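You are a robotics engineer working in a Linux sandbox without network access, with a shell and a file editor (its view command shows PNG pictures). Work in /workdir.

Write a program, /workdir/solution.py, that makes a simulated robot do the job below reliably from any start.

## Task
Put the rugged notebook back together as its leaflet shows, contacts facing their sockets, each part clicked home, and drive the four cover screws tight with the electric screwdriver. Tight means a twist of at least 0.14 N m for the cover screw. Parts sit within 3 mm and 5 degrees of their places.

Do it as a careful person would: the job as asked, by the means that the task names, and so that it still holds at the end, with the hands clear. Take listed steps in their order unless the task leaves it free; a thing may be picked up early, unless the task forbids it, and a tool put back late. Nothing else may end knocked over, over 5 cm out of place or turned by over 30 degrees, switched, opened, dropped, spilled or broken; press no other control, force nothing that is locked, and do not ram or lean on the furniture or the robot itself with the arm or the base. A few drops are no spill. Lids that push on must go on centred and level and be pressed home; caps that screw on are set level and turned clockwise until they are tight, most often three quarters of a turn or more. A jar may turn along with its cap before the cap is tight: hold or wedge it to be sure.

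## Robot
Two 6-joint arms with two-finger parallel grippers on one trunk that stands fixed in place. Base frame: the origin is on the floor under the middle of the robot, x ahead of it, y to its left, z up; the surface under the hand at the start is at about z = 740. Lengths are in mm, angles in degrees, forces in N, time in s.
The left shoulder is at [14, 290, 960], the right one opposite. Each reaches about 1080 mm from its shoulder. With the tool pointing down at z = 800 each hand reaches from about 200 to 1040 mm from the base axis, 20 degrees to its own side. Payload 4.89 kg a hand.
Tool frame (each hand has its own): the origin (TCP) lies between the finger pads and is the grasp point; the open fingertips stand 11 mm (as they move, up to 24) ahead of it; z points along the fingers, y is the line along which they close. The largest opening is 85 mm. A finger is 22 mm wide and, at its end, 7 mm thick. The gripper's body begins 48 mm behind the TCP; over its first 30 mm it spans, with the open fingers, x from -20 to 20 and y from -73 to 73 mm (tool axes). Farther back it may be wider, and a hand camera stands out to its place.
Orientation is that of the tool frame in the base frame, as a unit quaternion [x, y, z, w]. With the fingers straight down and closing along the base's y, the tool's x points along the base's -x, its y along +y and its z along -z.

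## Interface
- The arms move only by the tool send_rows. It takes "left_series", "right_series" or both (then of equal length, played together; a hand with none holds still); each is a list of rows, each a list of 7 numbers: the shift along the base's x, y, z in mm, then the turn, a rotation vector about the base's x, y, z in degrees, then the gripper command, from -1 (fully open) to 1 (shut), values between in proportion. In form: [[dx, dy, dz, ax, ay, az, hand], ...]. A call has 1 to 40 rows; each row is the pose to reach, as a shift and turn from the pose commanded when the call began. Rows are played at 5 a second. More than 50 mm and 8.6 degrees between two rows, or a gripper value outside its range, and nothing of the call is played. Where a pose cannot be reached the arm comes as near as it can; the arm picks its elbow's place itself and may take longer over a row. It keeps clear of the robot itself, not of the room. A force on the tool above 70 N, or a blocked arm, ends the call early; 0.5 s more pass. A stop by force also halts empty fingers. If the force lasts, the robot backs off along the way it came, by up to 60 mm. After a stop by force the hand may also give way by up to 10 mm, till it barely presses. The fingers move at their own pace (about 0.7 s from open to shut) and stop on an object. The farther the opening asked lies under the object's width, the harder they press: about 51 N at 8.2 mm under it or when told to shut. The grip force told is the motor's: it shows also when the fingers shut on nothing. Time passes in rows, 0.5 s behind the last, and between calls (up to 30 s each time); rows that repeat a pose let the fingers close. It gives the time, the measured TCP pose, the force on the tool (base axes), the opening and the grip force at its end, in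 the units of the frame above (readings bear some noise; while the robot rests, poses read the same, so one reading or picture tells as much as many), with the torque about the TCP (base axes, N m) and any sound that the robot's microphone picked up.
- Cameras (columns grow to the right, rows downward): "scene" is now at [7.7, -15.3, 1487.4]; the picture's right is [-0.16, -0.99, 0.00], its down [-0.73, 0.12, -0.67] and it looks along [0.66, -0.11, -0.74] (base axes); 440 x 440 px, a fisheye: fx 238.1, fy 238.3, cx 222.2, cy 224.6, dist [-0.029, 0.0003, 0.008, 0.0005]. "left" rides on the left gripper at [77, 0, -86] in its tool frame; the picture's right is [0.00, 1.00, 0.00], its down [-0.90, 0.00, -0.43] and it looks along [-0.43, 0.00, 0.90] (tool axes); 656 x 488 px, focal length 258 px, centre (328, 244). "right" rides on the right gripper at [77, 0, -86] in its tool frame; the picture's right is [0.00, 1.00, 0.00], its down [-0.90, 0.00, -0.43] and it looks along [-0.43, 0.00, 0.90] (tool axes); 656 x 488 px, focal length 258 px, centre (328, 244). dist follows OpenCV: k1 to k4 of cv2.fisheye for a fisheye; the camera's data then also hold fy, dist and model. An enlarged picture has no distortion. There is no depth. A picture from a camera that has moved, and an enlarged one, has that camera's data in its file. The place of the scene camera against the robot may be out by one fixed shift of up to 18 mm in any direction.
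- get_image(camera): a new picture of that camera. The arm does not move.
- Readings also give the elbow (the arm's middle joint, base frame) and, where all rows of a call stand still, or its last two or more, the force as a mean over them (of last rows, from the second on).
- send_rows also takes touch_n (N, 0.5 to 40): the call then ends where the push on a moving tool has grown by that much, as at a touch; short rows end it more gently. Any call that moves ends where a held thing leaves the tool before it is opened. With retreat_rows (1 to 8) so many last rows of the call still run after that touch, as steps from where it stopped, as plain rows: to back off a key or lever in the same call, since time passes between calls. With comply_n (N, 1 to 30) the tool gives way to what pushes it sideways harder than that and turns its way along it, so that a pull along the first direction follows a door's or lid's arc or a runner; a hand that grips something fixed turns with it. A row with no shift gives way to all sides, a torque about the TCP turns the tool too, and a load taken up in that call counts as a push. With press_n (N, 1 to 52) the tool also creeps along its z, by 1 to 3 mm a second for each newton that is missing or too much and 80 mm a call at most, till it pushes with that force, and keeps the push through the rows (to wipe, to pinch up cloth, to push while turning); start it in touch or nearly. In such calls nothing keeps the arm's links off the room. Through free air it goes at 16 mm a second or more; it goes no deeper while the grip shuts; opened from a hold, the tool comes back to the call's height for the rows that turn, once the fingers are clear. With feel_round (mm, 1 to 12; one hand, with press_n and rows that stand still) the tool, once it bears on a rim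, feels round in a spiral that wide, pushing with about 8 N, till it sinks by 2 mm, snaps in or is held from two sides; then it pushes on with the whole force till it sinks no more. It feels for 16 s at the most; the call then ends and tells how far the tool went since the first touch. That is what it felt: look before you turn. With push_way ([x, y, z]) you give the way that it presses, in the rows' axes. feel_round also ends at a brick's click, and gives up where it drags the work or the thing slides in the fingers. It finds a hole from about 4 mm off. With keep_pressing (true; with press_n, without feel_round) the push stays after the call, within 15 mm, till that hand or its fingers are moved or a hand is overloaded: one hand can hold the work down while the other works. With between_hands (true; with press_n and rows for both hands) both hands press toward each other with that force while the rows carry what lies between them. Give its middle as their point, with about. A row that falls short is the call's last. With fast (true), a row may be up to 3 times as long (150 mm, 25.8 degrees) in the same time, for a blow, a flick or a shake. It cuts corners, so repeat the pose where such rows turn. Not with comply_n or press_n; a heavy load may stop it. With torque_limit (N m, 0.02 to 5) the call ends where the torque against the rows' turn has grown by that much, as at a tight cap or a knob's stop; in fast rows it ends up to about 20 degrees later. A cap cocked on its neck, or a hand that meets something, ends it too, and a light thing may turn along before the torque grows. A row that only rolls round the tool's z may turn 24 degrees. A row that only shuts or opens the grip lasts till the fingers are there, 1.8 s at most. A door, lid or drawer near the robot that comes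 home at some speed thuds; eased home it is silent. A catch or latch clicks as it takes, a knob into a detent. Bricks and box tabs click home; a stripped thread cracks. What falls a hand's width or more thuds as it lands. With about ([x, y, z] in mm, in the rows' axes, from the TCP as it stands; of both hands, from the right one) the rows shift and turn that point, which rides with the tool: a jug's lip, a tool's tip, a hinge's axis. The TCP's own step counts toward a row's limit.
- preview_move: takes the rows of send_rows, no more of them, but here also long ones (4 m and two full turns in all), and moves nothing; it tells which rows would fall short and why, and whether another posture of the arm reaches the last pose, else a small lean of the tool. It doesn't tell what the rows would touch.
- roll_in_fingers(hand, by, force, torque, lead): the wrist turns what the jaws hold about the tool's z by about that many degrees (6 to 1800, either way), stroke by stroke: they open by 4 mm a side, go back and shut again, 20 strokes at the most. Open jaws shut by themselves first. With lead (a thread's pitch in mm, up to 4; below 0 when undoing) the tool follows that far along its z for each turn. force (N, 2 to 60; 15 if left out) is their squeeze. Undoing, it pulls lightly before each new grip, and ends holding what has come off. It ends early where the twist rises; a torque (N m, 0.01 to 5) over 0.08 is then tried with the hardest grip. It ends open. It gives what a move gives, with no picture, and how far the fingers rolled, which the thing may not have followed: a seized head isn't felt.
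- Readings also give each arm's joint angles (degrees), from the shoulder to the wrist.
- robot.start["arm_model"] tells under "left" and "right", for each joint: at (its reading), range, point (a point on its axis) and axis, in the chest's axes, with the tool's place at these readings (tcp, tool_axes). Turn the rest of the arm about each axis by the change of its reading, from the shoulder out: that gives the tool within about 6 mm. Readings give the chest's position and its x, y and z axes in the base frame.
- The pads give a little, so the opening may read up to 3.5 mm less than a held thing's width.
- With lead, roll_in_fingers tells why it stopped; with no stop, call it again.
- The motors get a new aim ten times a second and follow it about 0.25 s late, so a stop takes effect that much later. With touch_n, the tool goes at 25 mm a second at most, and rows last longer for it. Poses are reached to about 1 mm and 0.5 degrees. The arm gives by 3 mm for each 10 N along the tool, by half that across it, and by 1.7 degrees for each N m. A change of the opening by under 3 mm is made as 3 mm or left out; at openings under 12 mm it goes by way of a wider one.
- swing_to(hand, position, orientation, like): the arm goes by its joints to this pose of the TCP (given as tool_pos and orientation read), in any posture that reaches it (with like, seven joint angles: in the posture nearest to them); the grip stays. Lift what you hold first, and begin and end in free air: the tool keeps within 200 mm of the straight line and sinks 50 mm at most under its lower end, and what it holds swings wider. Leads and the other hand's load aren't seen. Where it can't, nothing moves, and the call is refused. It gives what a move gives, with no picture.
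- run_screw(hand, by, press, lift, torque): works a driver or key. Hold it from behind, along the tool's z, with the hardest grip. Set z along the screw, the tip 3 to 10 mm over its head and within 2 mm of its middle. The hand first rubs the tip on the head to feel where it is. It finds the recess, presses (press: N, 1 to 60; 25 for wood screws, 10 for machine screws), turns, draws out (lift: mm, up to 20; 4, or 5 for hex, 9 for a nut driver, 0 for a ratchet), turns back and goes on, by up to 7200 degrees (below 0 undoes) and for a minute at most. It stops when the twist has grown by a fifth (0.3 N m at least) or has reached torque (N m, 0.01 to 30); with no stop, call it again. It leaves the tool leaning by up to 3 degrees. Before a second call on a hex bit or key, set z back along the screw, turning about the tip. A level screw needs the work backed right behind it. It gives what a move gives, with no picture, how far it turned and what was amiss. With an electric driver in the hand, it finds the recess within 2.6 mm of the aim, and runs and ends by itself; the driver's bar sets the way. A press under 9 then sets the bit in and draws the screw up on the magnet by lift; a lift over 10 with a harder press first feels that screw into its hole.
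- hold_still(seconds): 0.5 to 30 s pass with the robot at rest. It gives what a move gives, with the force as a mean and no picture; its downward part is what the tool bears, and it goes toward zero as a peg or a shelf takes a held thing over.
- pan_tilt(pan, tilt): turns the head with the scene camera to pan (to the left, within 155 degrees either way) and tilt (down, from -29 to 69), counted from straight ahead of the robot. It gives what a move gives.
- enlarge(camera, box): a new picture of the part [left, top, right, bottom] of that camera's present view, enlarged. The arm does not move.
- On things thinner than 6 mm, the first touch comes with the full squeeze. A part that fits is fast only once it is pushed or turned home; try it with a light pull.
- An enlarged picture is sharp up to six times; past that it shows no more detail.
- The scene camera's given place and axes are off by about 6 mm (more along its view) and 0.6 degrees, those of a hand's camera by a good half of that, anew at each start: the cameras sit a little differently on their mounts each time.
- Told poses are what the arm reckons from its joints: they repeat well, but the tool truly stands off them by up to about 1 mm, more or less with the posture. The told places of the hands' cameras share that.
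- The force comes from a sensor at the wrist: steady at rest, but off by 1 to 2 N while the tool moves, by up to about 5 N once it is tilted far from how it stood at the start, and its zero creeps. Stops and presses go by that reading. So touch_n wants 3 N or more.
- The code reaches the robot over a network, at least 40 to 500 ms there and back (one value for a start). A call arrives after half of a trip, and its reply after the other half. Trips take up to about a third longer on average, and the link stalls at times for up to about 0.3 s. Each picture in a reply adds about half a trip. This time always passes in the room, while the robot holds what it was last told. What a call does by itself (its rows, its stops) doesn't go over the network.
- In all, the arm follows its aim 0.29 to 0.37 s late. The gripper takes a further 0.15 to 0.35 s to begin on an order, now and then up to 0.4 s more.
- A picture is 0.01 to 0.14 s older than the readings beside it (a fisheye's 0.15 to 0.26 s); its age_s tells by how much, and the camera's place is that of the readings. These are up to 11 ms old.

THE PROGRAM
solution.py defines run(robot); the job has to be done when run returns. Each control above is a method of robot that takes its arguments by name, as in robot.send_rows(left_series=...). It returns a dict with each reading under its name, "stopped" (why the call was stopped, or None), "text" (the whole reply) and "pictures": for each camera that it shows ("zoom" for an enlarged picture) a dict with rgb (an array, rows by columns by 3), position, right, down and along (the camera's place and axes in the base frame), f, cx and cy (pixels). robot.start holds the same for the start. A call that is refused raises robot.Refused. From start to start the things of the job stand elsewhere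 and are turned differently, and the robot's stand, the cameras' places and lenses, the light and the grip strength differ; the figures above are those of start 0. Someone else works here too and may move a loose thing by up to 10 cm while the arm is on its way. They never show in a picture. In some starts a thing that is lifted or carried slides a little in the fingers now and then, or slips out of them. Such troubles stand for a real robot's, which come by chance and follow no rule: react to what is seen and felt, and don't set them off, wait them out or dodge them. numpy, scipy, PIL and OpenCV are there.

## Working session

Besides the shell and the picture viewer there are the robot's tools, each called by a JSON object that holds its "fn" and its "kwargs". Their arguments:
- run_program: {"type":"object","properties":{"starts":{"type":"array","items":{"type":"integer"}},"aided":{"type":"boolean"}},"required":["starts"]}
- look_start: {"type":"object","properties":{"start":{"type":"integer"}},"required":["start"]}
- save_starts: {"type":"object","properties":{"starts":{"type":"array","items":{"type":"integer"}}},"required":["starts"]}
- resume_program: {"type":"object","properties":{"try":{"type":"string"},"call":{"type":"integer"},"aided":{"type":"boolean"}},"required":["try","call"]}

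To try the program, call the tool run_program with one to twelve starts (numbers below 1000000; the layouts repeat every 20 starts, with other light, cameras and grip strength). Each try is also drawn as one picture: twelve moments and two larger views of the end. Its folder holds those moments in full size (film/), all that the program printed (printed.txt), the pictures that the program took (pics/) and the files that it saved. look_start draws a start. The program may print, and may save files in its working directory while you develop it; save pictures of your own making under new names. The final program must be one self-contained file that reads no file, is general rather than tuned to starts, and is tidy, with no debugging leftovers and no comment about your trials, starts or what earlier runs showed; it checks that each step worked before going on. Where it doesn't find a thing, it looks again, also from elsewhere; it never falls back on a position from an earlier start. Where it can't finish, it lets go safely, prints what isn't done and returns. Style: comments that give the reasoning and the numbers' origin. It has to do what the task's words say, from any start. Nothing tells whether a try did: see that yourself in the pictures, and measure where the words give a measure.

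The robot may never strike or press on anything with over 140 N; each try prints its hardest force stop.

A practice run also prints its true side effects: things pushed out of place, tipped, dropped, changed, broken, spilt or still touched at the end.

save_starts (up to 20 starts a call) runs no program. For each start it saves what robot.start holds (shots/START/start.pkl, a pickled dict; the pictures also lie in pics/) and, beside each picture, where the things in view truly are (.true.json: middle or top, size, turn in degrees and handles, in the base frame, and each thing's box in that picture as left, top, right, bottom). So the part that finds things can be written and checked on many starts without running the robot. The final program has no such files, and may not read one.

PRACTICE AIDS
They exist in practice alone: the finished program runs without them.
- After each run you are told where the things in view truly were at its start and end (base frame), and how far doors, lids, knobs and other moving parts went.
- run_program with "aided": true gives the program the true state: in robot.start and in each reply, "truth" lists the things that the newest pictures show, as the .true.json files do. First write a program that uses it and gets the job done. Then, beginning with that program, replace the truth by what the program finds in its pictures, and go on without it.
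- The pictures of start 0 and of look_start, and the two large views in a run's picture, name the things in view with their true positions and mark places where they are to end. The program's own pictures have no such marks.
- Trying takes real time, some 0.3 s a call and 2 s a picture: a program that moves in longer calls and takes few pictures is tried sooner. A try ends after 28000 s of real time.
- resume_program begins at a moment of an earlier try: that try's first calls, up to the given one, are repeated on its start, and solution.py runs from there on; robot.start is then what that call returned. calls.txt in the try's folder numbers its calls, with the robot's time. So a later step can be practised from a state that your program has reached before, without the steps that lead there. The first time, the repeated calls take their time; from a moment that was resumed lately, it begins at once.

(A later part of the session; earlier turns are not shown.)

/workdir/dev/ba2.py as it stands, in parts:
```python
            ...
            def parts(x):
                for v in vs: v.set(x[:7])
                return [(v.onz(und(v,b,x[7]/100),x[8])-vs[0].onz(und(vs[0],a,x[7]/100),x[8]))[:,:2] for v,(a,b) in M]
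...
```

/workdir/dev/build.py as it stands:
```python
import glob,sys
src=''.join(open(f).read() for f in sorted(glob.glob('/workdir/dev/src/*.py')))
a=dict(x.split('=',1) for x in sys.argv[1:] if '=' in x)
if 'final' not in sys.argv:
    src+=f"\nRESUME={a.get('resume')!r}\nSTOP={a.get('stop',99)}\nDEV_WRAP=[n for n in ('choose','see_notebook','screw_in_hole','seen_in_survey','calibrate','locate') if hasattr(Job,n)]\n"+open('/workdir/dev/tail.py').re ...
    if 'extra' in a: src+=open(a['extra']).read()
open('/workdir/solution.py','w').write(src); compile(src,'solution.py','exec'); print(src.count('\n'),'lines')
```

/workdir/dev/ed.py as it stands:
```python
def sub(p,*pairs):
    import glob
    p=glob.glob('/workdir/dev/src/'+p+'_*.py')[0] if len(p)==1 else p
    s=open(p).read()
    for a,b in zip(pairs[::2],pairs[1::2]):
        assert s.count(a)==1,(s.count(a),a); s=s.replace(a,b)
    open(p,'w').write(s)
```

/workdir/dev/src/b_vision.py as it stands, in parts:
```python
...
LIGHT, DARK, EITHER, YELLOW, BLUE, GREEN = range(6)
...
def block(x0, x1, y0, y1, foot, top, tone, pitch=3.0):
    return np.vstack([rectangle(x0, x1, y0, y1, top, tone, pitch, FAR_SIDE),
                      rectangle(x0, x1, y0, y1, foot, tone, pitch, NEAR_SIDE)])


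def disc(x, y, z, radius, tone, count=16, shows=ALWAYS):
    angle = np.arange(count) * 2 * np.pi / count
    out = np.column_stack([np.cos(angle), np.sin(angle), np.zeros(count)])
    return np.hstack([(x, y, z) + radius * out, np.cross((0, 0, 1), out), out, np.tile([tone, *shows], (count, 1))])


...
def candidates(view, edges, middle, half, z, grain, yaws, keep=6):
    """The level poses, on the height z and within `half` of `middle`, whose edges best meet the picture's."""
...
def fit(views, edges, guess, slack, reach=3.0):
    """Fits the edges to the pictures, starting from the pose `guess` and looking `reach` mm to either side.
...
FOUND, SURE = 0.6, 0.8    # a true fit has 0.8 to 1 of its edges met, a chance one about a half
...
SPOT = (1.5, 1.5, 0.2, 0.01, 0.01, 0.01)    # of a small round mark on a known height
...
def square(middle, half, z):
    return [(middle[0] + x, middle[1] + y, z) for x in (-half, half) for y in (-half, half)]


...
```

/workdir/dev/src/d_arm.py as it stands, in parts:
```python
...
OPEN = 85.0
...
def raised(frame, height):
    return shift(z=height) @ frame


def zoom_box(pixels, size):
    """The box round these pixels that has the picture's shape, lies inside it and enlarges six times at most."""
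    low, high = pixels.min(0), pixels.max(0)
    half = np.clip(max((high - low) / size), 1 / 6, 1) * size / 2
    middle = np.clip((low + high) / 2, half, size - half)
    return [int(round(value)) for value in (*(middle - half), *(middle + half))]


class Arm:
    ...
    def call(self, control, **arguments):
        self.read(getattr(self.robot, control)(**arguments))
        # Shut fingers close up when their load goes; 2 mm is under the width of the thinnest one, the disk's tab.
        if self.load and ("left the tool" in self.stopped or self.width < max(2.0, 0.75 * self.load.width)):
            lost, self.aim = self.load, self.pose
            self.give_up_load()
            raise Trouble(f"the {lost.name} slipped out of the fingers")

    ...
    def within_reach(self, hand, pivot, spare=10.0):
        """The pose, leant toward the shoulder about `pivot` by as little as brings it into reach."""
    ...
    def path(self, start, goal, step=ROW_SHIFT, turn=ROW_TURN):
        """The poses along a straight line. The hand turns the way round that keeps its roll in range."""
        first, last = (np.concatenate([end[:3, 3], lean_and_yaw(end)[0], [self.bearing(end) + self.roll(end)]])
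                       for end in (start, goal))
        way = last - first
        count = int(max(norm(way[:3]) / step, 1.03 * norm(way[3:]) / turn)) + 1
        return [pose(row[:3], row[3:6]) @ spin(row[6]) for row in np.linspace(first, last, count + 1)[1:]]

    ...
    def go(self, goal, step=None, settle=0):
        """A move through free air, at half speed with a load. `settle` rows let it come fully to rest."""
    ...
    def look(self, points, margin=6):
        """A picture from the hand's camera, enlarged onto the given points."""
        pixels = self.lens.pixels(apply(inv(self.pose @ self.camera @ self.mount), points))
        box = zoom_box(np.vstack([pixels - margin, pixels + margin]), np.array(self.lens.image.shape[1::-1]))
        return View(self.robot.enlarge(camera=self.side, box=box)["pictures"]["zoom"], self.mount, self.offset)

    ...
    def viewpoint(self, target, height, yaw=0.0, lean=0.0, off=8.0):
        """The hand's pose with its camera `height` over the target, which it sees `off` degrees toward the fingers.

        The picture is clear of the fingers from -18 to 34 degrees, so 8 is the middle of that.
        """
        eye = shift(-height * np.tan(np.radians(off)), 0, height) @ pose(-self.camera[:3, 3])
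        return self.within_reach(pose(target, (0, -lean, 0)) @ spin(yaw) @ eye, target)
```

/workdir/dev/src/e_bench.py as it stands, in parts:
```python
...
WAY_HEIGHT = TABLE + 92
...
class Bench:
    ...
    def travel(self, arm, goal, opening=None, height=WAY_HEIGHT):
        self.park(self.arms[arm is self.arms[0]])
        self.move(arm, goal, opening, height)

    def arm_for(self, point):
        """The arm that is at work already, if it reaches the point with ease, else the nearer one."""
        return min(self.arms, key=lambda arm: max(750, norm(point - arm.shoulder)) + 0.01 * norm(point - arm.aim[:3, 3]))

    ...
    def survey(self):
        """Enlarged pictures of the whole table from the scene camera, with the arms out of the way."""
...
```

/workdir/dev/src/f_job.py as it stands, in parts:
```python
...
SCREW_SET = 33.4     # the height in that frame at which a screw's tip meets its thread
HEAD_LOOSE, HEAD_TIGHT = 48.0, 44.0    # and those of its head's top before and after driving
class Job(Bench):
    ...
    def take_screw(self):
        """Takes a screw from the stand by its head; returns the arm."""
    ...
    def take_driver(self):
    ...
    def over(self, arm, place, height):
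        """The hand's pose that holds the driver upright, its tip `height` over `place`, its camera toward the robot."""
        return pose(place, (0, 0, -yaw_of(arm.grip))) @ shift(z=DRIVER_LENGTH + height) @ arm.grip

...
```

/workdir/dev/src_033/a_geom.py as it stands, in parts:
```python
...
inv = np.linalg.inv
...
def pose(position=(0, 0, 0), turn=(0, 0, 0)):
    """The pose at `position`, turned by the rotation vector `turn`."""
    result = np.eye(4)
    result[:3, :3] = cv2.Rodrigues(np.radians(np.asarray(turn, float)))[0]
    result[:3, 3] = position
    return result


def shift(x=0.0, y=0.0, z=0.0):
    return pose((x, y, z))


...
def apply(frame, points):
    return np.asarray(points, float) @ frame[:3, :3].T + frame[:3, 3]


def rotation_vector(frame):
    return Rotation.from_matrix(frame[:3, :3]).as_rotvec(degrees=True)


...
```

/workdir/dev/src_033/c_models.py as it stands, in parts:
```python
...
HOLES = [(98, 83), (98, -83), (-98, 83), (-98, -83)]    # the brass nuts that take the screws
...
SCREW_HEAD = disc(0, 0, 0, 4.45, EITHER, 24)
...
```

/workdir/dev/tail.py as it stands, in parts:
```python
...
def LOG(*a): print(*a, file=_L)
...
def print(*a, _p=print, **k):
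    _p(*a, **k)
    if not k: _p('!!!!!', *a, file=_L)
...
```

```bash
cd /workdir; cat > /tmp/p3.py <<'EOF'
import sys; sys.path.insert(0,'/workdir/dev')
from ed import sub
sub('c','''SCREW_HEAD = disc(0, 0, 0, 4.45, EITHER, 24)
''','''SCREW_HEAD = np.vstack([disc(0, 0, 0, 3.65, LIGHT, 24), disc(0, 0, 0, 2.95, DARK, 24),    # the ring round its recess
                        disc(0, 0, -0.9, 4.45, EITHER, 24)])
''','''HOLES = [(98, 83), (98, -83), (-98, 83), (-98, -83)]''','''HOLES = [(-98, 83), (98, 83), (98, -83), (-98, -83)]''')
sub('f','''        found = fit([arm.look(square(head[:3, 3], 12, head[2, 3]))], SCREW_HEAD, head, SPOT, 1.5)
        return found.score > FOUND
''','''        view = arm.look(square(head[:3, 3], 12, head[2, 3]))
        return any(fit([view], SCREW_HEAD, guess, SPOT, 0.8).score > FOUND
                   for guess in candidates(view, SCREW_HEAD, head[:3, 3], 3.5, head[2, 3], 0.2, [0], 2))
''')
EOF
python3 /tmp/p3.py; mkdir -p dev/x; cat > dev/x/drop_data.py <<'EOF'

_rng = np.random.default_rng(int(abs(hash(str(time.time())))) % 10000)
def _truth(job, name):
    r = job.robot.r.get_image(camera='scene'); return [t for t in r['truth'] if t['name'] == name and 'size' in t]
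def _let_go_on_way(job, arm, goal, share):
    rows = arm.path(arm.aim, goal, 29, 5); k = max(1, int(share * len(rows))); arm.load = None
    R = [[*(e[:3, 3] - arm.aim[:3, 3]), *rotation_vector(e @ inv(arm.aim)), 1 if i < k - 2 else -0.9 if arm.width > 30 else 0.5] for i, e in enumerate(rows + [goal] * 3)]
    arm.call('send_rows', **{arm.side + '_series': np.round(R, 3).tolist()}); arm.aim = goal; arm.opening = 20
def _shot(job, arm, pts, tag, out):
    pixels = arm.lens.pixels(apply(inv(arm.pose @ arm.camera @ arm.mount), pts))
    box = zoom_box(np.vstack([pixels - 6, pixels + 6]), np.array(arm.lens.image.shape[1::-1]))
    r = job.robot.enlarge(camera=arm.side, box=box)
    out.append(dict(tag=tag, pic=r['pictures']['zoom'], mount=arm.mount, offset=arm.offset, truth=r['truth'], N=job.notebook.pose, hand=arm.pose))
    return r['truth']
def _drops(job):
    out = []
    for hole in HOLES:
        try:
            arm = job.take_screw()
            hand = job.notebook.pose @ shift(*hole, SCREW_SET) @ arm.grip
            arm.go(raised(arm.aim, WAY_HEIGHT - arm.aim[2, 3]))
            _let_go_on_way(job, arm, raised(hand, WAY_HEIGHT - hand[2, 3]), _rng.uniform(0.1, 1))
        except Trouble as e: LOG('trouble', e)
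    arm = job.arms[1]; mid = (job.stand.pose[:3, 3] + job.notebook.pose[:3, 3]) / 2
    job.travel(arm, arm.viewpoint(mid, 300), OPEN)
    T = _shot(job, arm, square(mid, 300, 760), 'all', out)
    for t in [t for t in T if t['name'] == 'cover screw' and 'size' in t]:
        LOG(t); c = np.array(t['centre'], float)
        try:
            job.travel(arm, arm.viewpoint(c + (*_rng.uniform(-50, 50, 2), 0), 200), OPEN)
            _shot(job, arm, square(c + (*_rng.uniform(-40, 40, 2), 0), 70, c[2]), 'mid', out)
            job.travel(arm, arm.viewpoint(c, 170, off=15), OPEN)
            _shot(job, arm, square(c, 15, c[2]), 'near', out)
        except Trouble as e: LOG('trouble', e)
    pickle.dump(out, open('drops.pkl', 'wb'))
    out = []
    arm = job.take_driver()
    head = apply(job.notebook.pose, (*HOLES[_rng.integers(4)], HEAD_LOOSE))
    _let_go_on_way(job, arm, arm.within_reach(job.over(arm, head, 35), head, 2), _rng.uniform(0.1, 1))
    arm.opening = OPEN; job.survey()
    r = job.robot.get_image(camera='scene'); t = [t for t in r['truth'] if 'screwdriver' in t['name'] and 'size' in t]; LOG(t)
    out.append(dict(tag='tiles', tiles=job.tiles, offset=job.scene_offset, truth=r['truth'], N=job.notebook.pose, block=job.block.pose))
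    if t and t[0]['centre'][2] > 700:
        c = np.array(t[0]['centre'], float)
        for yaw in (0, 60):
            arm = job.arm_for(c); job.travel(arm, arm.viewpoint(c, 280, yaw), OPEN); _shot(job, arm, square(c, 130, c[2]), 'driver', out)
    pickle.dump(out, open('driver.pkl', 'wb'))
def _steps(job):
    yield 'bearings', job.get_bearings, ()
    yield 'cover', job.lay_in, (job.parts[4],)
    yield 'drops', _drops, (job,)
TRIES = 2
EOF
python3 dev/build.py extra=dev/x/drop_data.py
```

```text
1384 lines
```

{"fn": "run_program", "kwargs": {"starts": [0,2,4,5,7,9,11,12,14,16], "aided": true}}

```text
start 0: the program ran to its end; ended at 220 s after 152 calls; force stops 0; side effects: none; picture: runs/034_start0/film.png
truly, at the start (base frame, mm): short memory module middle [841.0, 93.0, 756.0], turned -94.0 degrees; tabbed hard disk middle [832.0, 223.0, 749.0], turned -82.0 degrees; flat battery pack middle [549.0, 237.0, 748.0], turned -91.0 degrees; modular optical drive middle [686.0, 190.0, 771.0], turned 160.0 degrees; vented base cover middle [641.0, -426.0, 747.0], turned -86.0 degrees; cover screw middle [850.0, -367.0, 752.0], turned -88.0 degrees; cover screw middle [851.0, -397.0, 752.0], turned -88.0 degrees; cover screw middle [852.0, -427.0, 752.0], turned -88.0 degrees; cover screw middle [853.0, -457.0, 752.0], turned -88.0 degrees; rugged notebook middle [690.0, -120.0, 765.0], turned -90.0 degrees; foam rib middle [841.0, 93.0, 747.0], turned -94.0 degrees; blue screw stand middle [851.0, -412.0, 745.0], turned -88.0 degrees; electric cross screwdriver middle [875.0, -170.0, 899.0], turned -88.0 degrees; cooler fan middle [640.0, 405.0, 748.0], turned -90.0 degrees; boot stick middle [570.0, 460.0, 767.0], turned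 -90.0 degrees; heat sink middle [780.0, 405.0, 760.0], turned -90.0 degrees
truly, at the end (base frame, mm): short memory module middle [841.0, 93.0, 756.0], turned -94.0 degrees; tabbed hard disk middle [832.0, 223.0, 749.0], turned -82.0 degrees; flat battery pack middle [549.0, 237.0, 748.0], turned -91.0 degrees; modular optical drive middle [686.0, 190.0, 771.0], turned 160.0 degrees; vented base cover middle [690.0, -185.0, 784.0], turned -90.0 degrees; cover screw middle [666.0, -204.0, 783.0], turned 118.0 degrees; cover screw middle [827.0, -289.0, 748.0], turned -86.0 degrees; cover screw middle [817.0, -354.0, 743.0], turned -143.0 degrees; cover screw middle [780.0, -406.0, 748.0], turned -83.0 degrees; boot stick middle [570.0, 460.0, 767.0], turned -90.0 degrees; processor middle [580.0, 560.0, 755.0], turned -90.0 degrees; processor rest middle [580.0, 560.0, 746.0], turned -90.0 degrees; stick holder middle [570.0, 460.0, 747.0], turned -90.0 degrees; thumb nut middle [650.0, 555.0, 755.0], turned -90.0 degrees; thumb nut middle [650.0, 500.0, 755.0], turned -90.0 degrees; cooler fan middle [640.0, 405.0, 748.0], turned -90.0 degrees
truly, parts that move: way bar (green end pushed in: it drives in; red: o slides from -5 (shut) to 5 (open) mm: 5 at the start, 5 to 5 on the way, 5 at the end; electric cross screwdriver shaft turns from 0 (shut) to 360 (open) degrees: 0 at the start, 0 to 0 on the way, 0 at the end
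The notebook is back together.

start 2: the program ran to its end; ended at 255 s after 153 calls; force stops 0; side effects: none; picture: runs/034_start2/film.png
truly, at the start (base frame, mm): short memory module middle [864.0, 134.0, 756.0], turned -80.0 degrees; tabbed hard disk middle [851.0, 291.0, 749.0], turned -9.0 degrees; flat battery pack middle [588.0, 168.0, 748.0], turned -86.0 degrees; modular optical drive middle [705.0, 182.0, 771.0], turned 180.0 degrees; vented base cover middle [664.0, -412.0, 747.0], turned -91.0 degrees; cover screw middle [812.0, -357.0, 752.0], turned -88.0 degrees; cover screw middle [813.0, -387.0, 752.0], turned -88.0 degrees; foam block middle [705.0, 185.0, 749.0], turned -90.0 degrees; rugged notebook middle [690.0, -120.0, 765.0], turned -90.0 degrees; cooler fan middle [640.0, 405.0, 748.0], turned -90.0 degrees; boot stick middle [570.0, 460.0, 767.0], turned -90.0 degrees; foam rib middle [864.0, 134.0, 747.0], turned -80.0 degrees; blue screw stand middle [814.0, -402.0, 745.0], turned -88.0 degrees; stick holder middle [570.0, 460.0, 747.0], turned -90.0 degrees; electric cross screwdriver middle [874.0, -126.0, 899.0], turned -88.0 degrees; heat sink middle [780.0, 405.0, 760.0], turned -90.0 degrees
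truly, at the end (base frame, mm): short memory module middle [864.0, 134.0, 756.0], turned -80.0 degrees; tabbed hard disk middle [851.0, 291.0, 749.0], turned -9.0 degrees; flat battery pack middle [588.0, 168.0, 748.0], turned -86.0 degrees; modular optical drive middle [705.0, 182.0, 771.0], turned 180.0 degrees; vented base cover middle [690.0, -185.0, 784.0], turned -90.0 degrees; cover screw middle [633.0, -167.0, 788.0], turned -114.0 degrees; cover screw middle [802.0, -324.0, 743.0], turned -24.0 degrees; cover screw middle [812.0, -376.0, 753.0], turned -38.0 degrees; cover screw middle [786.0, -419.0, 743.0], turned -111.0 degrees; boot stick middle [570.0, 460.0, 767.0], turned -90.0 degrees; processor middle [580.0, 560.0, 755.0], turned -90.0 degrees; processor rest middle [580.0, 560.0, 746.0], turned -90.0 degrees; stick holder middle [570.0, 460.0, 747.0], turned -90.0 degrees; thumb nut middle [650.0, 555.0, 755.0], turned -90.0 degrees; thumb nut middle [650.0, 500.0, 755.0], turned -90.0 degrees; cooler fan middle [640.0, 405.0, 748.0], turned -90.0 degrees
truly, parts that move: way bar (green end pushed in: it drives in; red: o slides from -5 (shut) to 5 (open) mm: 5 at the start, 5 to 5 on the way, 5 at the end; electric cross screwdriver shaft turns from 0 (shut) to 360 (open) degrees: 0 at the start, 0 to 0 on the way, 0 at the end
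The notebook is back together.

start 4: the program ran to its end; ended at 243 s after 156 calls; force stops 0; side effects: lap tools power/shaft is still touched; picture: runs/034_start4/film.png
truly, at the start (base frame, mm): short memory module middle [848.0, 222.0, 756.0], turned -73.0 degrees; tabbed hard disk middle [763.0, 394.0, 749.0], turned -176.0 degrees; flat battery pack middle [584.0, 313.0, 748.0], turned -95.0 degrees; modular optical drive middle [710.0, 252.0, 771.0], turned 178.0 degrees; vented base cover middle [653.0, -355.0, 747.0], turned -25.0 degrees; cover screw middle [871.0, -246.0, 752.0], turned -99.0 degrees; cover screw middle [866.0, -275.0, 752.0], turned -99.0 degrees; electric cross screwdriver middle [884.0, -36.0, 899.0], turned -70.0 degrees; blue screw stand middle [873.0, -231.0, 745.0], turned -99.0 degrees; way bar (green end pushed in: it drives in; red: o middle [879.0, -38.0, 848.0], slid to 5.0 (shut -5.0, open 5.0); cooler fan middle [640.0, 505.0, 748.0], turned -90.0 degrees; boot stick middle [570.0, 560.0, 767.0], turned -90.0 degrees; electric cross screwdriver shaft middle [884.0, -36.0, 795.0], turned to 0.0 degrees (shut 0.0, open 360.0); rugged notebook middle [690.0, -20.0, 765.0], turned -90.0 degrees; foam rib middle [848.0, 222.0, 747.0], turned -73.0 degrees; tool block middle [884.0, -36.0, 775.0], turned -70.0 degrees
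truly, at the end (base frame, mm): short memory module middle [848.0, 222.0, 756.0], turned -73.0 degrees; tabbed hard disk middle [763.0, 394.0, 749.0], turned -176.0 degrees; flat battery pack middle [584.0, 313.0, 748.0], turned -95.0 degrees; modular optical drive middle [710.0, 252.0, 771.0], turned 178.0 degrees; vented base cover middle [690.0, -85.0, 784.0], turned -90.0 degrees; cover screw middle [831.0, -213.0, 743.0], turned -111.0 degrees; cover screw middle [657.0, -207.0, 743.0], turned -142.0 degrees; boot stick middle [570.0, 560.0, 767.0], turned -90.0 degrees; stick holder middle [570.0, 560.0, 747.0], turned -90.0 degrees; processor middle [580.0, 660.0, 755.0], turned -90.0 degrees; processor rest middle [580.0, 660.0, 746.0], turned -90.0 degrees; thumb nut middle [650.0, 600.0, 755.0], turned -90.0 degrees; cooler fan middle [640.0, 505.0, 748.0], turned -90.0 degrees; thumb nut middle [650.0, 655.0, 755.0], turned -90.0 degrees
truly, parts that move: way bar (green end pushed in: it drives in; red: o slides from -5 (shut) to 5 (open) mm: 5 at the start, 5 to 5 on the way, 5 at the end; electric cross screwdriver shaft turns from 0 (shut) to 360 (open) degrees: 0 at the start, -204.5 to 0 on the way, -204.5 at the end
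The notebook is back together.

start 5: the program ran to its end; ended at 262 s after 180 calls; force stops 0; side effects: lap tools was pushed out of place; picture: runs/034_start5/film.png
truly, at the start (base frame, mm): short memory module middle [799.0, 294.0, 756.0], turned -104.0 degrees; tabbed hard disk middle [806.0, 483.0, 749.0], turned -121.0 degrees; flat battery pack middle [525.0, 382.0, 748.0], turned -99.0 degrees; modular optical drive middle [653.0, 370.0, 771.0], turned -177.0 degrees; vented base cover middle [564.0, -231.0, 747.0], turned 177.0 degrees; cover screw middle [896.0, -105.0, 752.0], turned -90.0 degrees; cover screw middle [896.0, -135.0, 752.0], turned -90.0 degrees; foam block middle [653.0, 372.0, 749.0], turned -87.0 degrees; foam rib middle [799.0, 294.0, 747.0], turned -104.0 degrees; rugged notebook middle [640.0, 80.0, 765.0], turned -90.0 degrees; electric cross screwdriver middle [836.0, 46.0, 899.0], turned -82.0 degrees; way bar (green end pushed in: it drives in; red: o middle [831.0, 45.0, 848.0], slid to 5.0 (shut -5.0, open 5.0); leaflet middle [982.0, 358.0, 873.0], turned -92.0 degrees; heat sink middle [730.0, 605.0, 760.0], turned -90.0 degrees; cooler fan middle [590.0, 605.0, 748.0], turned -90.0 degrees; electric cross screwdriver shaft middle [836.0, 46.0, 795.0], turned to 0.0 degrees (shut 0.0, open 360.0)
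truly, at the end (base frame, mm): short memory module middle [799.0, 294.0, 756.0], turned -104.0 degrees; tabbed hard disk middle [806.0, 483.0, 749.0], turned -121.0 degrees; flat battery pack middle [525.0, 382.0, 748.0], turned -99.0 degrees; modular optical drive middle [653.0, 370.0, 771.0], turned -177.0 degrees; vented base cover middle [640.0, 15.0, 784.0], turned -90.0 degrees; cover screw middle [851.0, -43.0, 743.0], turned -82.0 degrees; cover screw middle [819.0, -73.0, 748.0], turned -89.0 degrees; cover screw middle [813.0, -9.0, 743.0], turned -91.0 degrees; cover screw middle [779.0, -58.0, 743.0], turned -79.0 degrees; stick holder middle [520.0, 660.0, 747.0], turned -90.0 degrees; cooler fan middle [590.0, 605.0, 748.0], turned -90.0 degrees; thumb nut middle [600.0, 700.0, 755.0], turned -90.0 degrees; processor middle [530.0, 760.0, 755.0], turned -90.0 degrees; processor rest middle [530.0, 760.0, 746.0], turned -90.0 degrees; heat sink middle [730.0, 605.0, 760.0], turned -90.0 degrees; long memory module middle [730.0, 696.0, 765.0], turned -90.0 degrees
truly, parts that move: way bar (green end pushed in: it drives in; red: o slides from -5 (shut) to 5 (open) mm: 5 at the start, 5 to 5 on the way, 5 at the end; electric cross screwdriver shaft turns from 0 (shut) to 360 (open) degrees: 0 at the start, 0 to 0 on the way, 0 at the end
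Trouble in cover: the base cover no longer lies where it was seen.
The notebook is back together.

start 7: the program ran to its end; ended at 231 s after 153 calls; force stops 0; side effects: none; picture: runs/034_start7/film.png
truly, at the start (base frame, mm): short memory module middle [673.0, 323.0, 756.0], turned -70.0 degrees; tabbed hard disk middle [642.0, 462.0, 749.0], turned -97.0 degrees; flat battery pack middle [381.0, 441.0, 748.0], turned 89.0 degrees; modular optical drive middle [498.0, 405.0, 771.0], turned -173.0 degrees; vented base cover middle [442.0, -250.0, 747.0], turned -12.0 degrees; cover screw middle [670.0, -97.0, 752.0], turned -105.0 degrees; cover screw middle [662.0, -126.0, 752.0], turned -105.0 degrees; cover screw middle [654.0, -155.0, 752.0], turned -105.0 degrees; cover screw middle [647.0, -184.0, 752.0], turned -105.0 degrees; foam rib middle [673.0, 323.0, 747.0], turned -70.0 degrees; leaflet middle [834.0, 267.0, 873.0], turned -91.0 degrees; blue screw stand middle [658.0, -140.0, 745.0], turned -105.0 degrees; electric cross screwdriver middle [674.0, 103.0, 899.0], turned -90.0 degrees; heat sink middle [580.0, 605.0, 760.0], turned -90.0 degrees; way bar (green end pushed in: it drives in; red: o middle [670.0, 103.0, 848.0], slid to 5.0 (shut -5.0, open 5.0); rugged notebook middle [490.0, 80.0, 765.0], turned -90.0 degrees
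truly, at the end (base frame, mm): short memory module middle [673.0, 323.0, 756.0], turned -70.0 degrees; tabbed hard disk middle [642.0, 462.0, 749.0], turned -97.0 degrees; flat battery pack middle [381.0, 441.0, 748.0], turned 89.0 degrees; modular optical drive middle [498.0, 405.0, 771.0], turned -173.0 degrees; vented base cover middle [490.0, 15.0, 784.0], turned -90.0 degrees; cover screw middle [634.0, -97.0, 743.0], turned -69.0 degrees; cover screw middle [617.0, -101.0, 743.0], turned -138.0 degrees; boot stick middle [370.0, 660.0, 767.0], turned -90.0 degrees; cooler fan middle [440.0, 605.0, 748.0], turned -90.0 degrees; stick holder middle [370.0, 660.0, 747.0], turned -90.0 degrees; heat sink middle [580.0, 605.0, 760.0], turned -90.0 degrees; long memory module middle [580.0, 696.0, 765.0], turned -90.0 degrees; yellow power lead middle [590.0, -505.0, 743.0]; long memory module middle [580.0, 722.0, 765.0], turned -90.0 degrees; long memory module middle [580.0, 748.0, 765.0], turned -90.0 degrees; memory holder middle [580.0, 735.0, 746.0], turned -90.0 degrees
truly, parts that move: way bar (green end pushed in: it drives in; red: o slides from -5 (shut) to 5 (open) mm: 5 at the start, -5 to 5 on the way, -5 at the end; electric cross screwdriver shaft turns from 0 (shut) to 360 (open) degrees: 0 at the start, 0 to 0 on the way, -0 at the end
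The notebook is back together.

start 9: the program ran to its end; ended at 448 s after 305 calls; force stops 0; side effects: lap tools tipped; lap tools power was pushed out of place; lap tools was pushed out of place; picture: runs/034_start9/film.png
truly, at the start (base frame, mm): short memory module middle [638.0, 264.0, 756.0], turned -84.0 degrees; tabbed hard disk middle [655.0, 392.0, 749.0], turned 158.0 degrees; flat battery pack middle [355.0, 248.0, 748.0], turned 77.0 degrees; modular optical drive middle [507.0, 296.0, 771.0], turned 179.0 degrees; vented base cover middle [461.0, -319.0, 747.0], turned -80.0 degrees; cover screw middle [656.0, -263.0, 752.0], turned -72.0 degrees; cover screw middle [665.0, -291.0, 752.0], turned -72.0 degrees; cover screw middle [674.0, -320.0, 752.0], turned -72.0 degrees; cover screw middle [683.0, -348.0, 752.0], turned -72.0 degrees; electric cross screwdriver middle [681.0, -140.0, 899.0], turned -60.0 degrees; way bar (green end pushed in: it drives in; red: o middle [677.0, -142.0, 848.0], slid to 5.0 (shut -5.0, open 5.0); blue screw stand middle [669.0, -305.0, 745.0], turned -72.0 degrees; electric cross screwdriver shaft middle [681.0, -139.0, 795.0], turned to 0.0 degrees (shut 0.0, open 360.0); tool block middle [682.0, -139.0, 775.0], turned -60.0 degrees; rugged notebook middle [490.0, -20.0, 765.0], turned -90.0 degrees; foam rib middle [638.0, 264.0, 747.0], turned -84.0 degrees
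truly, at the end (base frame, mm): short memory module middle [638.0, 264.0, 756.0], turned -84.0 degrees; tabbed hard disk middle [655.0, 392.0, 749.0], turned 158.0 degrees; flat battery pack middle [355.0, 248.0, 748.0], turned 77.0 degrees; modular optical drive middle [507.0, 296.0, 771.0], turned 179.0 degrees; vented base cover middle [490.0, -85.0, 784.0], turned -90.0 degrees; cover screw middle [629.0, -142.0, 743.0], turned 58.0 degrees; cover screw middle [587.0, -200.0, 748.0], turned -59.0 degrees; cover screw middle [605.0, -319.0, 743.0], turned -74.0 degrees; cover screw middle [494.0, -127.0, 783.0], turned -116.0 degrees; boot stick middle [370.0, 560.0, 767.0], turned -90.0 degrees; thumb nut middle [450.0, 600.0, 755.0], turned -90.0 degrees; cooler fan middle [440.0, 505.0, 748.0], turned -90.0 degrees; stick holder middle [370.0, 560.0, 747.0], turned -90.0 degrees; processor middle [380.0, 660.0, 755.0], turned -90.0 degrees; long memory module middle [580.0, 596.0, 765.0], turned -90.0 degrees; processor rest middle [380.0, 660.0, 746.0], turned -90.0 degrees
truly, parts that move: way bar (green end pushed in: it drives in; red: o slides from -5 (shut) to 5 (open) mm: 5 at the start, 5 to 5 on the way, 5 at the end; electric cross screwdriver shaft turns from 0 (shut) to 360 (open) degrees: 0 at the start, 0 to 0 on the way, 0 at the end
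Trouble in drops: the screwdriver is nowhere to be seen.
Trouble in drops: the screwdriver is nowhere to be seen.
Not done: drops.

start 11: the program ran to its end; ended at 213 s after 143 calls; force stops 7, the hardest at 179 N; side effects: lap tools tipped; lap tools was pushed out of place; lap tools power was pushed out of place; picture: runs/034_start11/film.png
truly, at the start (base frame, mm): short memory module middle [716.0, 63.0, 756.0], turned -93.0 degrees; tabbed hard disk middle [682.0, 297.0, 749.0], turned -85.0 degrees; flat battery pack middle [430.0, 268.0, 748.0], turned -82.0 degrees; modular optical drive middle [555.0, 272.0, 771.0], turned -175.0 degrees; vented base cover middle [518.0, -396.0, 747.0], turned -92.0 degrees; cover screw middle [695.0, -209.0, 752.0], turned -75.0 degrees; cover screw middle [702.0, -238.0, 752.0], turned -75.0 degrees; cover screw middle [710.0, -267.0, 752.0], turned -75.0 degrees; cover screw middle [718.0, -296.0, 752.0], turned -75.0 degrees; electric cross screwdriver middle [734.0, -78.0, 899.0], turned -87.0 degrees; blue screw stand middle [706.0, -253.0, 745.0], turned -75.0 degrees; way bar (green end pushed in: it drives in; red: o middle [729.0, -78.0, 848.0], slid to 5.0 (shut -5.0, open 5.0); rugged notebook middle [540.0, -70.0, 765.0], turned -90.0 degrees; yellow power plug middle [745.0, -595.0, 745.0], turned -90.0 degrees; electric cross screwdriver shaft middle [735.0, -78.0, 795.0], turned to 0.0 degrees (shut 0.0, open 360.0); foam rib middle [716.0, 63.0, 747.0], turned -93.0 degrees
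truly, at the end (base frame, mm): short memory module middle [700.0, 56.0, 756.0], turned -99.0 degrees; tabbed hard disk middle [682.0, 297.0, 749.0], turned -85.0 degrees; flat battery pack middle [430.0, 268.0, 748.0], turned -82.0 degrees; modular optical drive middle [555.0, 272.0, 771.0], turned -175.0 degrees; vented base cover middle [540.0, -135.0, 784.0], turned -90.0 degrees; cover screw middle [710.0, -267.0, 752.0], turned -75.0 degrees; cover screw middle [718.0, -296.0, 752.0], turned -75.0 degrees; yellow power plug middle [745.0, -595.0, 745.0], turned -90.0 degrees; yellow power plug middle [745.0, -715.0, 745.0], turned -90.0 degrees; blue data plug middle [744.0, -765.0, 745.0], turned -90.0 degrees; boot stick middle [420.0, 510.0, 767.0], turned -90.0 degrees; processor middle [430.0, 610.0, 755.0], turned -90.0 degrees; thumb nut middle [500.0, 550.0, 755.0], turned -90.0 degrees; stick holder middle [420.0, 510.0, 747.0], turned -90.0 degrees; processor rest middle [430.0, 610.0, 746.0], turned -90.0 degrees; cooler fan middle [490.0, 455.0, 748.0], turned -90.0 degrees
truly, parts that move: way bar (green end pushed in: it drives in; red: o slides from -5 (shut) to 5 (open) mm: 5 at the start, 4.8 to 5 on the way, 4.8 at the end; electric cross screwdriver shaft turns from 0 (shut) to 360 (open) degrees: 0 at the start, 0 to 0 on the way, -0 at the end
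Trouble in cover: the base cover slipped out of the fingers.
Trouble in drops: the arm was stopped on its way.
Trouble in drops: the arm was stopped on its way.
Trouble in withdrawing: the arm was stopped on its way.
Not done: drops.

start 12: the program ran to its end; ended at 431 s after 305 calls; force stops 0; side effects: lap tools tipped; lap tools was pushed out of place; picture: runs/034_start12/film.png
truly, at the start (base frame, mm): short memory module middle [832.0, 208.0, 756.0], turned -97.0 degrees; tabbed hard disk middle [845.0, 306.0, 749.0], turned -92.0 degrees; flat battery pack middle [587.0, 380.0, 748.0], turned -93.0 degrees; modular optical drive middle [704.0, 271.0, 771.0], turned -176.0 degrees; vented base cover middle [655.0, -326.0, 747.0], turned -82.0 degrees; foam block middle [703.0, 274.0, 749.0], turned -86.0 degrees; rugged notebook middle [690.0, -20.0, 765.0], turned -90.0 degrees; electric cross screwdriver middle [909.0, -97.0, 899.0], turned -97.0 degrees; way bar (green end pushed in: it drives in; red: o middle [904.0, -97.0, 848.0], slid to 5.0 (shut -5.0, open 5.0); foam rib middle [832.0, 208.0, 747.0], turned -97.0 degrees; electric cross screwdriver shaft middle [909.0, -97.0, 795.0], turned to 0.0 degrees (shut 0.0, open 360.0); tool block middle [910.0, -97.0, 775.0], turned -97.0 degrees
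truly, at the end (base frame, mm): short memory module middle [832.0, 208.0, 756.0], turned -97.0 degrees; tabbed hard disk middle [845.0, 306.0, 749.0], turned -92.0 degrees; flat battery pack middle [587.0, 380.0, 748.0], turned -93.0 degrees; modular optical drive middle [704.0, 271.0, 771.0], turned -176.0 degrees; vented base cover middle [690.0, -85.0, 784.0], turned -90.0 degrees; cover screw middle [649.0, -171.0, 783.0], turned -109.0 degrees; cover screw middle [842.0, -190.0, 743.0], turned -111.0 degrees; cover screw middle [839.0, -72.0, 743.0], turned -2.0 degrees; cover screw middle [854.0, -220.0, 743.0], turned -133.0 degrees; boot stick middle [570.0, 560.0, 767.0], turned -90.0 degrees; stick holder middle [570.0, 560.0, 747.0], turned -90.0 degrees; processor middle [580.0, 660.0, 755.0], turned -90.0 degrees; processor rest middle [580.0, 660.0, 746.0], turned -90.0 degrees; thumb nut middle [650.0, 600.0, 755.0], turned -90.0 degrees; cooler fan middle [640.0, 505.0, 748.0], turned -90.0 degrees; thumb nut middle [650.0, 655.0, 755.0], turned -90.0 degrees
truly, parts that move: way bar (green end pushed in: it drives in; red: o slides from -5 (shut) to 5 (open) mm: 5 at the start, 5 to 5 on the way, 5 at the end; electric cross screwdriver shaft turns from 0 (shut) to 360 (open) degrees: 0 at the start, 0 to 0 on the way, 0 at the end
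Trouble in drops: the screwdriver is nowhere to be seen.
Trouble in drops: the screwdriver is nowhere to be seen.
Not done: drops.

start 14: the program ran to its end; ended at 503 s after 325 calls; force stops 0; side effects: lap tools tipped; lap tools was pushed out of place; picture: runs/034_start14/film.png
truly, at the start (base frame, mm): short memory module middle [770.0, 257.0, 756.0], turned -69.0 degrees; tabbed hard disk middle [780.0, 415.0, 749.0], turned 148.0 degrees; flat battery pack middle [488.0, 333.0, 748.0], turned 85.0 degrees; modular optical drive middle [605.0, 382.0, 771.0], turned 180.0 degrees; vented base cover middle [556.0, -225.0, 747.0], turned -93.0 degrees; cover screw middle [768.0, -150.0, 752.0], turned -59.0 degrees; cover screw middle [783.0, -175.0, 752.0], turned -59.0 degrees; cover screw middle [798.0, -201.0, 752.0], turned -59.0 degrees; cover screw middle [814.0, -227.0, 752.0], turned -59.0 degrees; electric cross screwdriver middle [773.0, -14.0, 899.0], turned -83.0 degrees; rugged notebook middle [590.0, 80.0, 765.0], turned -90.0 degrees; way bar (green end pushed in: it drives in; red: o middle [769.0, -15.0, 848.0], slid to 5.0 (shut -5.0, open 5.0); foam rib middle [770.0, 257.0, 747.0], turned -69.0 degrees; foam block middle [605.0, 385.0, 749.0], turned -90.0 degrees; electric cross screwdriver shaft middle [774.0, -14.0, 795.0], turned to 0.0 degrees (shut 0.0, open 360.0); tool block middle [774.0, -14.0, 775.0], turned -83.0 degrees
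truly, at the end (base frame, mm): short memory module middle [770.0, 257.0, 756.0], turned -69.0 degrees; tabbed hard disk middle [780.0, 415.0, 749.0], turned 148.0 degrees; flat battery pack middle [488.0, 333.0, 748.0], turned 85.0 degrees; modular optical drive middle [605.0, 382.0, 771.0], turned 180.0 degrees; vented base cover middle [590.0, 15.0, 784.0], turned -90.0 degrees; cover screw middle [738.0, -118.0, 743.0], turned -94.0 degrees; cover screw middle [666.0, -122.0, 743.0], turned 40.0 degrees; cover screw middle [720.0, 5.0, 743.0], turned -11.0 degrees; cover screw middle [614.0, -7.0, 783.0], turned -23.0 degrees; boot stick middle [470.0, 660.0, 767.0], turned -90.0 degrees; stick holder middle [470.0, 660.0, 747.0], turned -90.0 degrees; cooler fan middle [540.0, 605.0, 748.0], turned -90.0 degrees; thumb nut middle [550.0, 700.0, 755.0], turned -90.0 degrees; processor middle [480.0, 760.0, 755.0], turned -90.0 degrees; processor rest middle [480.0, 760.0, 746.0], turned -90.0 degrees; heat sink middle [680.0, 605.0, 760.0], turned -90.0 degrees
truly, parts that move: way bar (green end pushed in: it drives in; red: o slides from -5 (shut) to 5 (open) mm: 5 at the start, -5 to 5 on the way, -5 at the end; electric cross screwdriver shaft turns from 0 (shut) to 360 (open) degrees: 0 at the start, 0 to 0 on the way, -0 at the end
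Trouble in drops: the screwdriver is nowhere to be seen.
Trouble in drops: the screwdriver is nowhere to be seen.
Not done: drops.

start 16: the program ran to its end; ended at 270 s after 152 calls; force stops 0; side effects: lap tools was pushed out of place; picture: runs/034_start16/film.png
truly, at the start (base frame, mm): short memory module middle [820.0, 288.0, 756.0], turned -84.0 degrees; tabbed hard disk middle [803.0, 445.0, 749.0], turned 39.0 degrees; flat battery pack middle [517.0, 369.0, 748.0], turned 76.0 degrees; modular optical drive middle [652.0, 347.0, 771.0], turned 172.0 degrees; vented base cover middle [611.0, -254.0, 747.0], turned -105.0 degrees; cover screw middle [813.0, -139.0, 752.0], turned -81.0 degrees; cover screw middle [818.0, -169.0, 752.0], turned -81.0 degrees; cover screw middle [823.0, -198.0, 752.0], turned -81.0 degrees; cover screw middle [827.0, -228.0, 752.0], turned -81.0 degrees; foam block middle [652.0, 350.0, 749.0], turned -98.0 degrees; rugged notebook middle [640.0, 80.0, 765.0], turned -90.0 degrees; foam rib middle [820.0, 288.0, 747.0], turned -84.0 degrees; electric cross screwdriver middle [852.0, -20.0, 899.0], turned -71.0 degrees; blue screw stand middle [820.0, -183.0, 745.0], turned -81.0 degrees; way bar (green end pushed in: it drives in; red: o middle [847.0, -22.0, 848.0], slid to 5.0 (shut -5.0, open 5.0); leaflet middle [996.0, 342.0, 873.0], turned -96.0 degrees
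truly, at the end (base frame, mm): short memory module middle [820.0, 288.0, 756.0], turned -84.0 degrees; tabbed hard disk middle [803.0, 445.0, 749.0], turned 39.0 degrees; flat battery pack middle [517.0, 369.0, 748.0], turned 76.0 degrees; modular optical drive middle [652.0, 347.0, 771.0], turned 172.0 degrees; vented base cover middle [640.0, 15.0, 784.0], turned -90.0 degrees; cover screw middle [758.0, -117.0, 743.0], turned 3.0 degrees; cover screw middle [756.0, -140.0, 743.0], turned -38.0 degrees; cover screw middle [774.0, -121.0, 743.0], turned 120.0 degrees; cover screw middle [788.0, -198.0, 743.0], turned -42.0 degrees; boot stick middle [520.0, 660.0, 767.0], turned -90.0 degrees; stick holder middle [520.0, 660.0, 747.0], turned -90.0 degrees; cooler fan middle [590.0, 605.0, 748.0], turned -90.0 degrees; thumb nut middle [600.0, 700.0, 755.0], turned -90.0 degrees; processor middle [530.0, 760.0, 755.0], turned -90.0 degrees; processor rest middle [530.0, 760.0, 746.0], turned -90.0 degrees; thumb nut middle [600.0, 755.0, 755.0], turned -90.0 degrees
truly, parts that move: way bar (green end pushed in: it drives in; red: o slides from -5 (shut) to 5 (open) mm: 5 at the start, 2.7 to 5 on the way, 5 at the end; electric cross screwdriver shaft turns from 0 (shut) to 360 (open) degrees: 0 at the start, -3303.5 to 0 on the way, -3303.5 at the end
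The notebook is back together.
```

```bash
cd /workdir; for s in 0 2 4 5 7 9 11 12 14 16; do echo == $s; grep -h "^{'name\|^\[{'name\|^\[\]" runs/034_start$s/log.txt | python3 -c "
import sys,ast
for l in sys.stdin:
    t=ast.literal_eval(l)
    for t in (t if isinstance(t,list) else [t]): print('  ',t['name'][-6:],t['centre'],'yaw',t.get('yaw'),'tilt',t.get('tilt'),t.get('foot_top_z'))
"; done; grep -n "stop\|leant\|!!!" runs/034_start11/log.txt | cut -c1-330 | tail -22
```

```text
== 0
    screw [666.0, -205.0, 783.0] yaw 118.0 tilt 77 [776.0, 791.0]
    screw [827.0, -289.0, 748.0] yaw -86.0 tilt 0 [740.0, 756.0]
    screw [817.0, -354.0, 743.0] yaw -143.0 tilt 77 [736.0, 751.0]
    screw [780.0, -406.0, 748.0] yaw -83.0 tilt 0 [740.0, 756.0]
== 2
    screw [633.0, -167.0, 788.0] yaw -114.0 tilt 180 [780.0, 796.0]
    screw [802.0, -324.0, 743.0] yaw -24.0 tilt 77 [736.0, 751.0]
    screw [810.0, -376.0, 753.0] yaw -39.0 tilt 76 [746.0, 761.0]
    screw [777.0, -417.0, 748.0] yaw -83.0 tilt 0 [740.0, 756.0]
== 4
    screw [852.0, -175.0, 743.0] yaw -97.0 tilt 77 [735.0, 751.0]
    screw [843.0, -184.0, 743.0] yaw -107.0 tilt 76 [735.0, 752.0]
    screw [831.0, -213.0, 743.0] yaw -111.0 tilt 76 [737.0, 750.0]
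    screw [657.0, -207.0, 743.0] yaw -142.0 tilt 76 [736.0, 751.0]
== 5
    screw [851.0, -43.0, 743.0] yaw -82.0 tilt 77 [735.0, 751.0]
    screw [819.0, -73.0, 748.0] yaw -89.0 tilt 0 [740.0, 756.0]
    screw [813.0, -9.0, 743.0] yaw -91.0 tilt 77 [736.0, 751.0]
    screw [779.0, -58.0, 743.0] yaw -79.0 tilt 76 [736.0, 751.0]
== 7
    screw [634.0, -97.0, 743.0] yaw -69.0 tilt 77 [736.0, 751.0]
    screw [617.0, -101.0, 743.0] yaw -138.0 tilt 76 [736.0, 751.0]
    screw [628.0, -14.0, 743.0] yaw -92.0 tilt 77 [736.0, 751.0]
    screw [400.0, 61.0, 783.0] yaw -124.0 tilt 77 [776.0, 791.0]
== 9
    screw [629.0, -142.0, 743.0] yaw 58.0 tilt 76 [736.0, 751.0]
    screw [587.0, -200.0, 748.0] yaw -59.0 tilt 180 [740.0, 756.0]
    screw [605.0, -319.0, 743.0] yaw -74.0 tilt 77 [736.0, 751.0]
    screw [494.0, -127.0, 783.0] yaw -116.0 tilt 77 [776.0, 791.0]
    screw [629.0, -142.0, 743.0] yaw 58.0 tilt 76 [736.0, 751.0]
    screw [587.0, -200.0, 748.0] yaw -59.0 tilt 180 [740.0, 756.0]
    screw [605.0, -319.0, 743.0] yaw -74.0 tilt 77 [736.0, 751.0]
    screw [494.0, -127.0, 783.0] yaw -116.0 tilt 77 [776.0, 791.0]
== 11
== 12
    screw [842.0, -190.0, 743.0] yaw -111.0 tilt 77 [736.0, 751.0]
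    screw [839.0, -72.0, 743.0] yaw -2.0 tilt 76 [736.0, 751.0]
    screw [854.0, -220.0, 743.0] yaw -133.0 tilt 77 [736.0, 751.0]
    screw [842.0, -190.0, 743.0] yaw -111.0 tilt 77 [736.0, 751.0]
    screw [839.0, -72.0, 743.0] yaw -2.0 tilt 76 [736.0, 751.0]
    screw [854.0, -220.0, 743.0] yaw -133.0 tilt 77 [736.0, 751.0]
== 14
    screw [738.0, -118.0, 743.0] yaw -94.0 tilt 76 [736.0, 751.0]
    screw [666.0, -122.0, 743.0] yaw 40.0 tilt 77 [735.0, 751.0]
    screw [720.0, 5.0, 743.0] yaw -11.0 tilt 76 [736.0, 751.0]
    screw [614.0, -7.0, 783.0] yaw -23.0 tilt 76 [776.0, 791.0]
    screw [738.0, -118.0, 743.0] yaw -94.0 tilt 76 [736.0, 751.0]
    screw [666.0, -122.0, 743.0] yaw 40.0 tilt 77 [735.0, 751.0]
    screw [720.0, 5.0, 743.0] yaw -11.0 tilt 76 [736.0, 751.0]
    screw [614.0, -7.0, 783.0] yaw -23.0 tilt 76 [776.0, 791.0]
== 16
    screw [758.0, -117.0, 743.0] yaw 3.0 tilt 77 [735.0, 751.0]
    screw [756.0, -140.0, 743.0] yaw -38.0 tilt 76 [736.0, 751.0]
    screw [774.0, -121.0, 743.0] yaw 120.0 tilt 76 [736.0, 751.0]
    screw [788.0, -198.0, 743.0] yaw -42.0 tilt 77 [736.0, 751.0]
67:#46 t78 r r3  [518.0 -395.1 832.3 0.2 -0.2 -1.7] F [-0.3, 0.6, -0.5] w 0.0 stopped in row 3 (right hand): the held thing left the tool; the comma 
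68:!!!!! Trouble in cover: the base cover slipped out of the fingers.
99:#63 t104 r r12 {'touch_n': 4.0} [540.4 -135.0 806.4 -0.2 -0.2 0.1] F [-0.1, 0.0, -0.4] w 12.8 stopped in row 11 (right hand): the force on the tool changed by as mu 
143:#83 t134 r r13  [890.1 -646.2 907.9 -1.2 -5.2 0.8] F [4.3, -0.5, -3.8] w 85.2 stopped in row 4 (right hand): the force on the tool passed its limit at 118 N (the readings are from after the stop); the commanded pose is now the measured one 
144:trouble the arm was stopped on its way
185:#101 t158 r r13  [890.5 -646.2 907.3 -1.4 -5.0 0.2] F [3.9, -0.7, -3.2] w 85.2 stopped in row 4 (right hand): the force on the tool passed its limit at 126 N (the readings are from after the stop); the commanded pose is now the measured one 
186:trouble the arm was stopped on its way
227:#119 t182 r r13  [890.1 -645.6 906.4 -1.2 -4.8 0.8] F [6.1, -1.0, -5.1] w 85.2 stopped in row 4 (right hand): the force on the tool passed its limit at 112 N (the readings are from after the stop); the commanded pose is now the measured one 
228:trouble the arm was stopped on its way
272:#140 t209 r r13  [890.1 -645.4 907.6 -1.5 -4.6 0.6] F [4.6, -1.1, -2.1] w 85.2 stopped in row 4 (right hand): the force on the tool passed its limit at 179 N (the readings are from after the stop); the commanded pose is now the measured one 
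273:trouble the arm was stopped on its way
274:#141 t210 r r13  [888.8 -630.1 908.7 -0.8 -4.6 1.9] F [4.8, 1.0, -2.9] w 84.8 stopped in row 3 (right hand): the force on the tool passed its limit at 70 N (the readings are from after the stop); the commanded pose is now the measured one 
275:!!!!! Trouble in drops: the arm was stopped on its way.
276:#142 t212 r r15  [887.7 -628.8 909.6 -0.3 -4.6 3.7] F [4.7, -2.0, -3.6] w 85.2 stopped in row 3 (right hand): the force on the tool passed its limit at 83 N (the readings are from after the stop); the commanded pose is now the measured one 
277:!!!!! Trouble in drops: the arm was stopped on its way.
278:#143 t213 r r12  [886.3 -628.8 911.0 0.3 -5.4 5.6] F [3.7, -0.8, -3.2] w 85.2 stopped in row 3 (right hand): the force on the tool passed its limit at 82 N (the readings are from after the stop); the commanded pose is now the measured one 
279:!!!!! Trouble in withdrawing: the arm was stopped on its way.
280:!!!!! Not done: drops.
```

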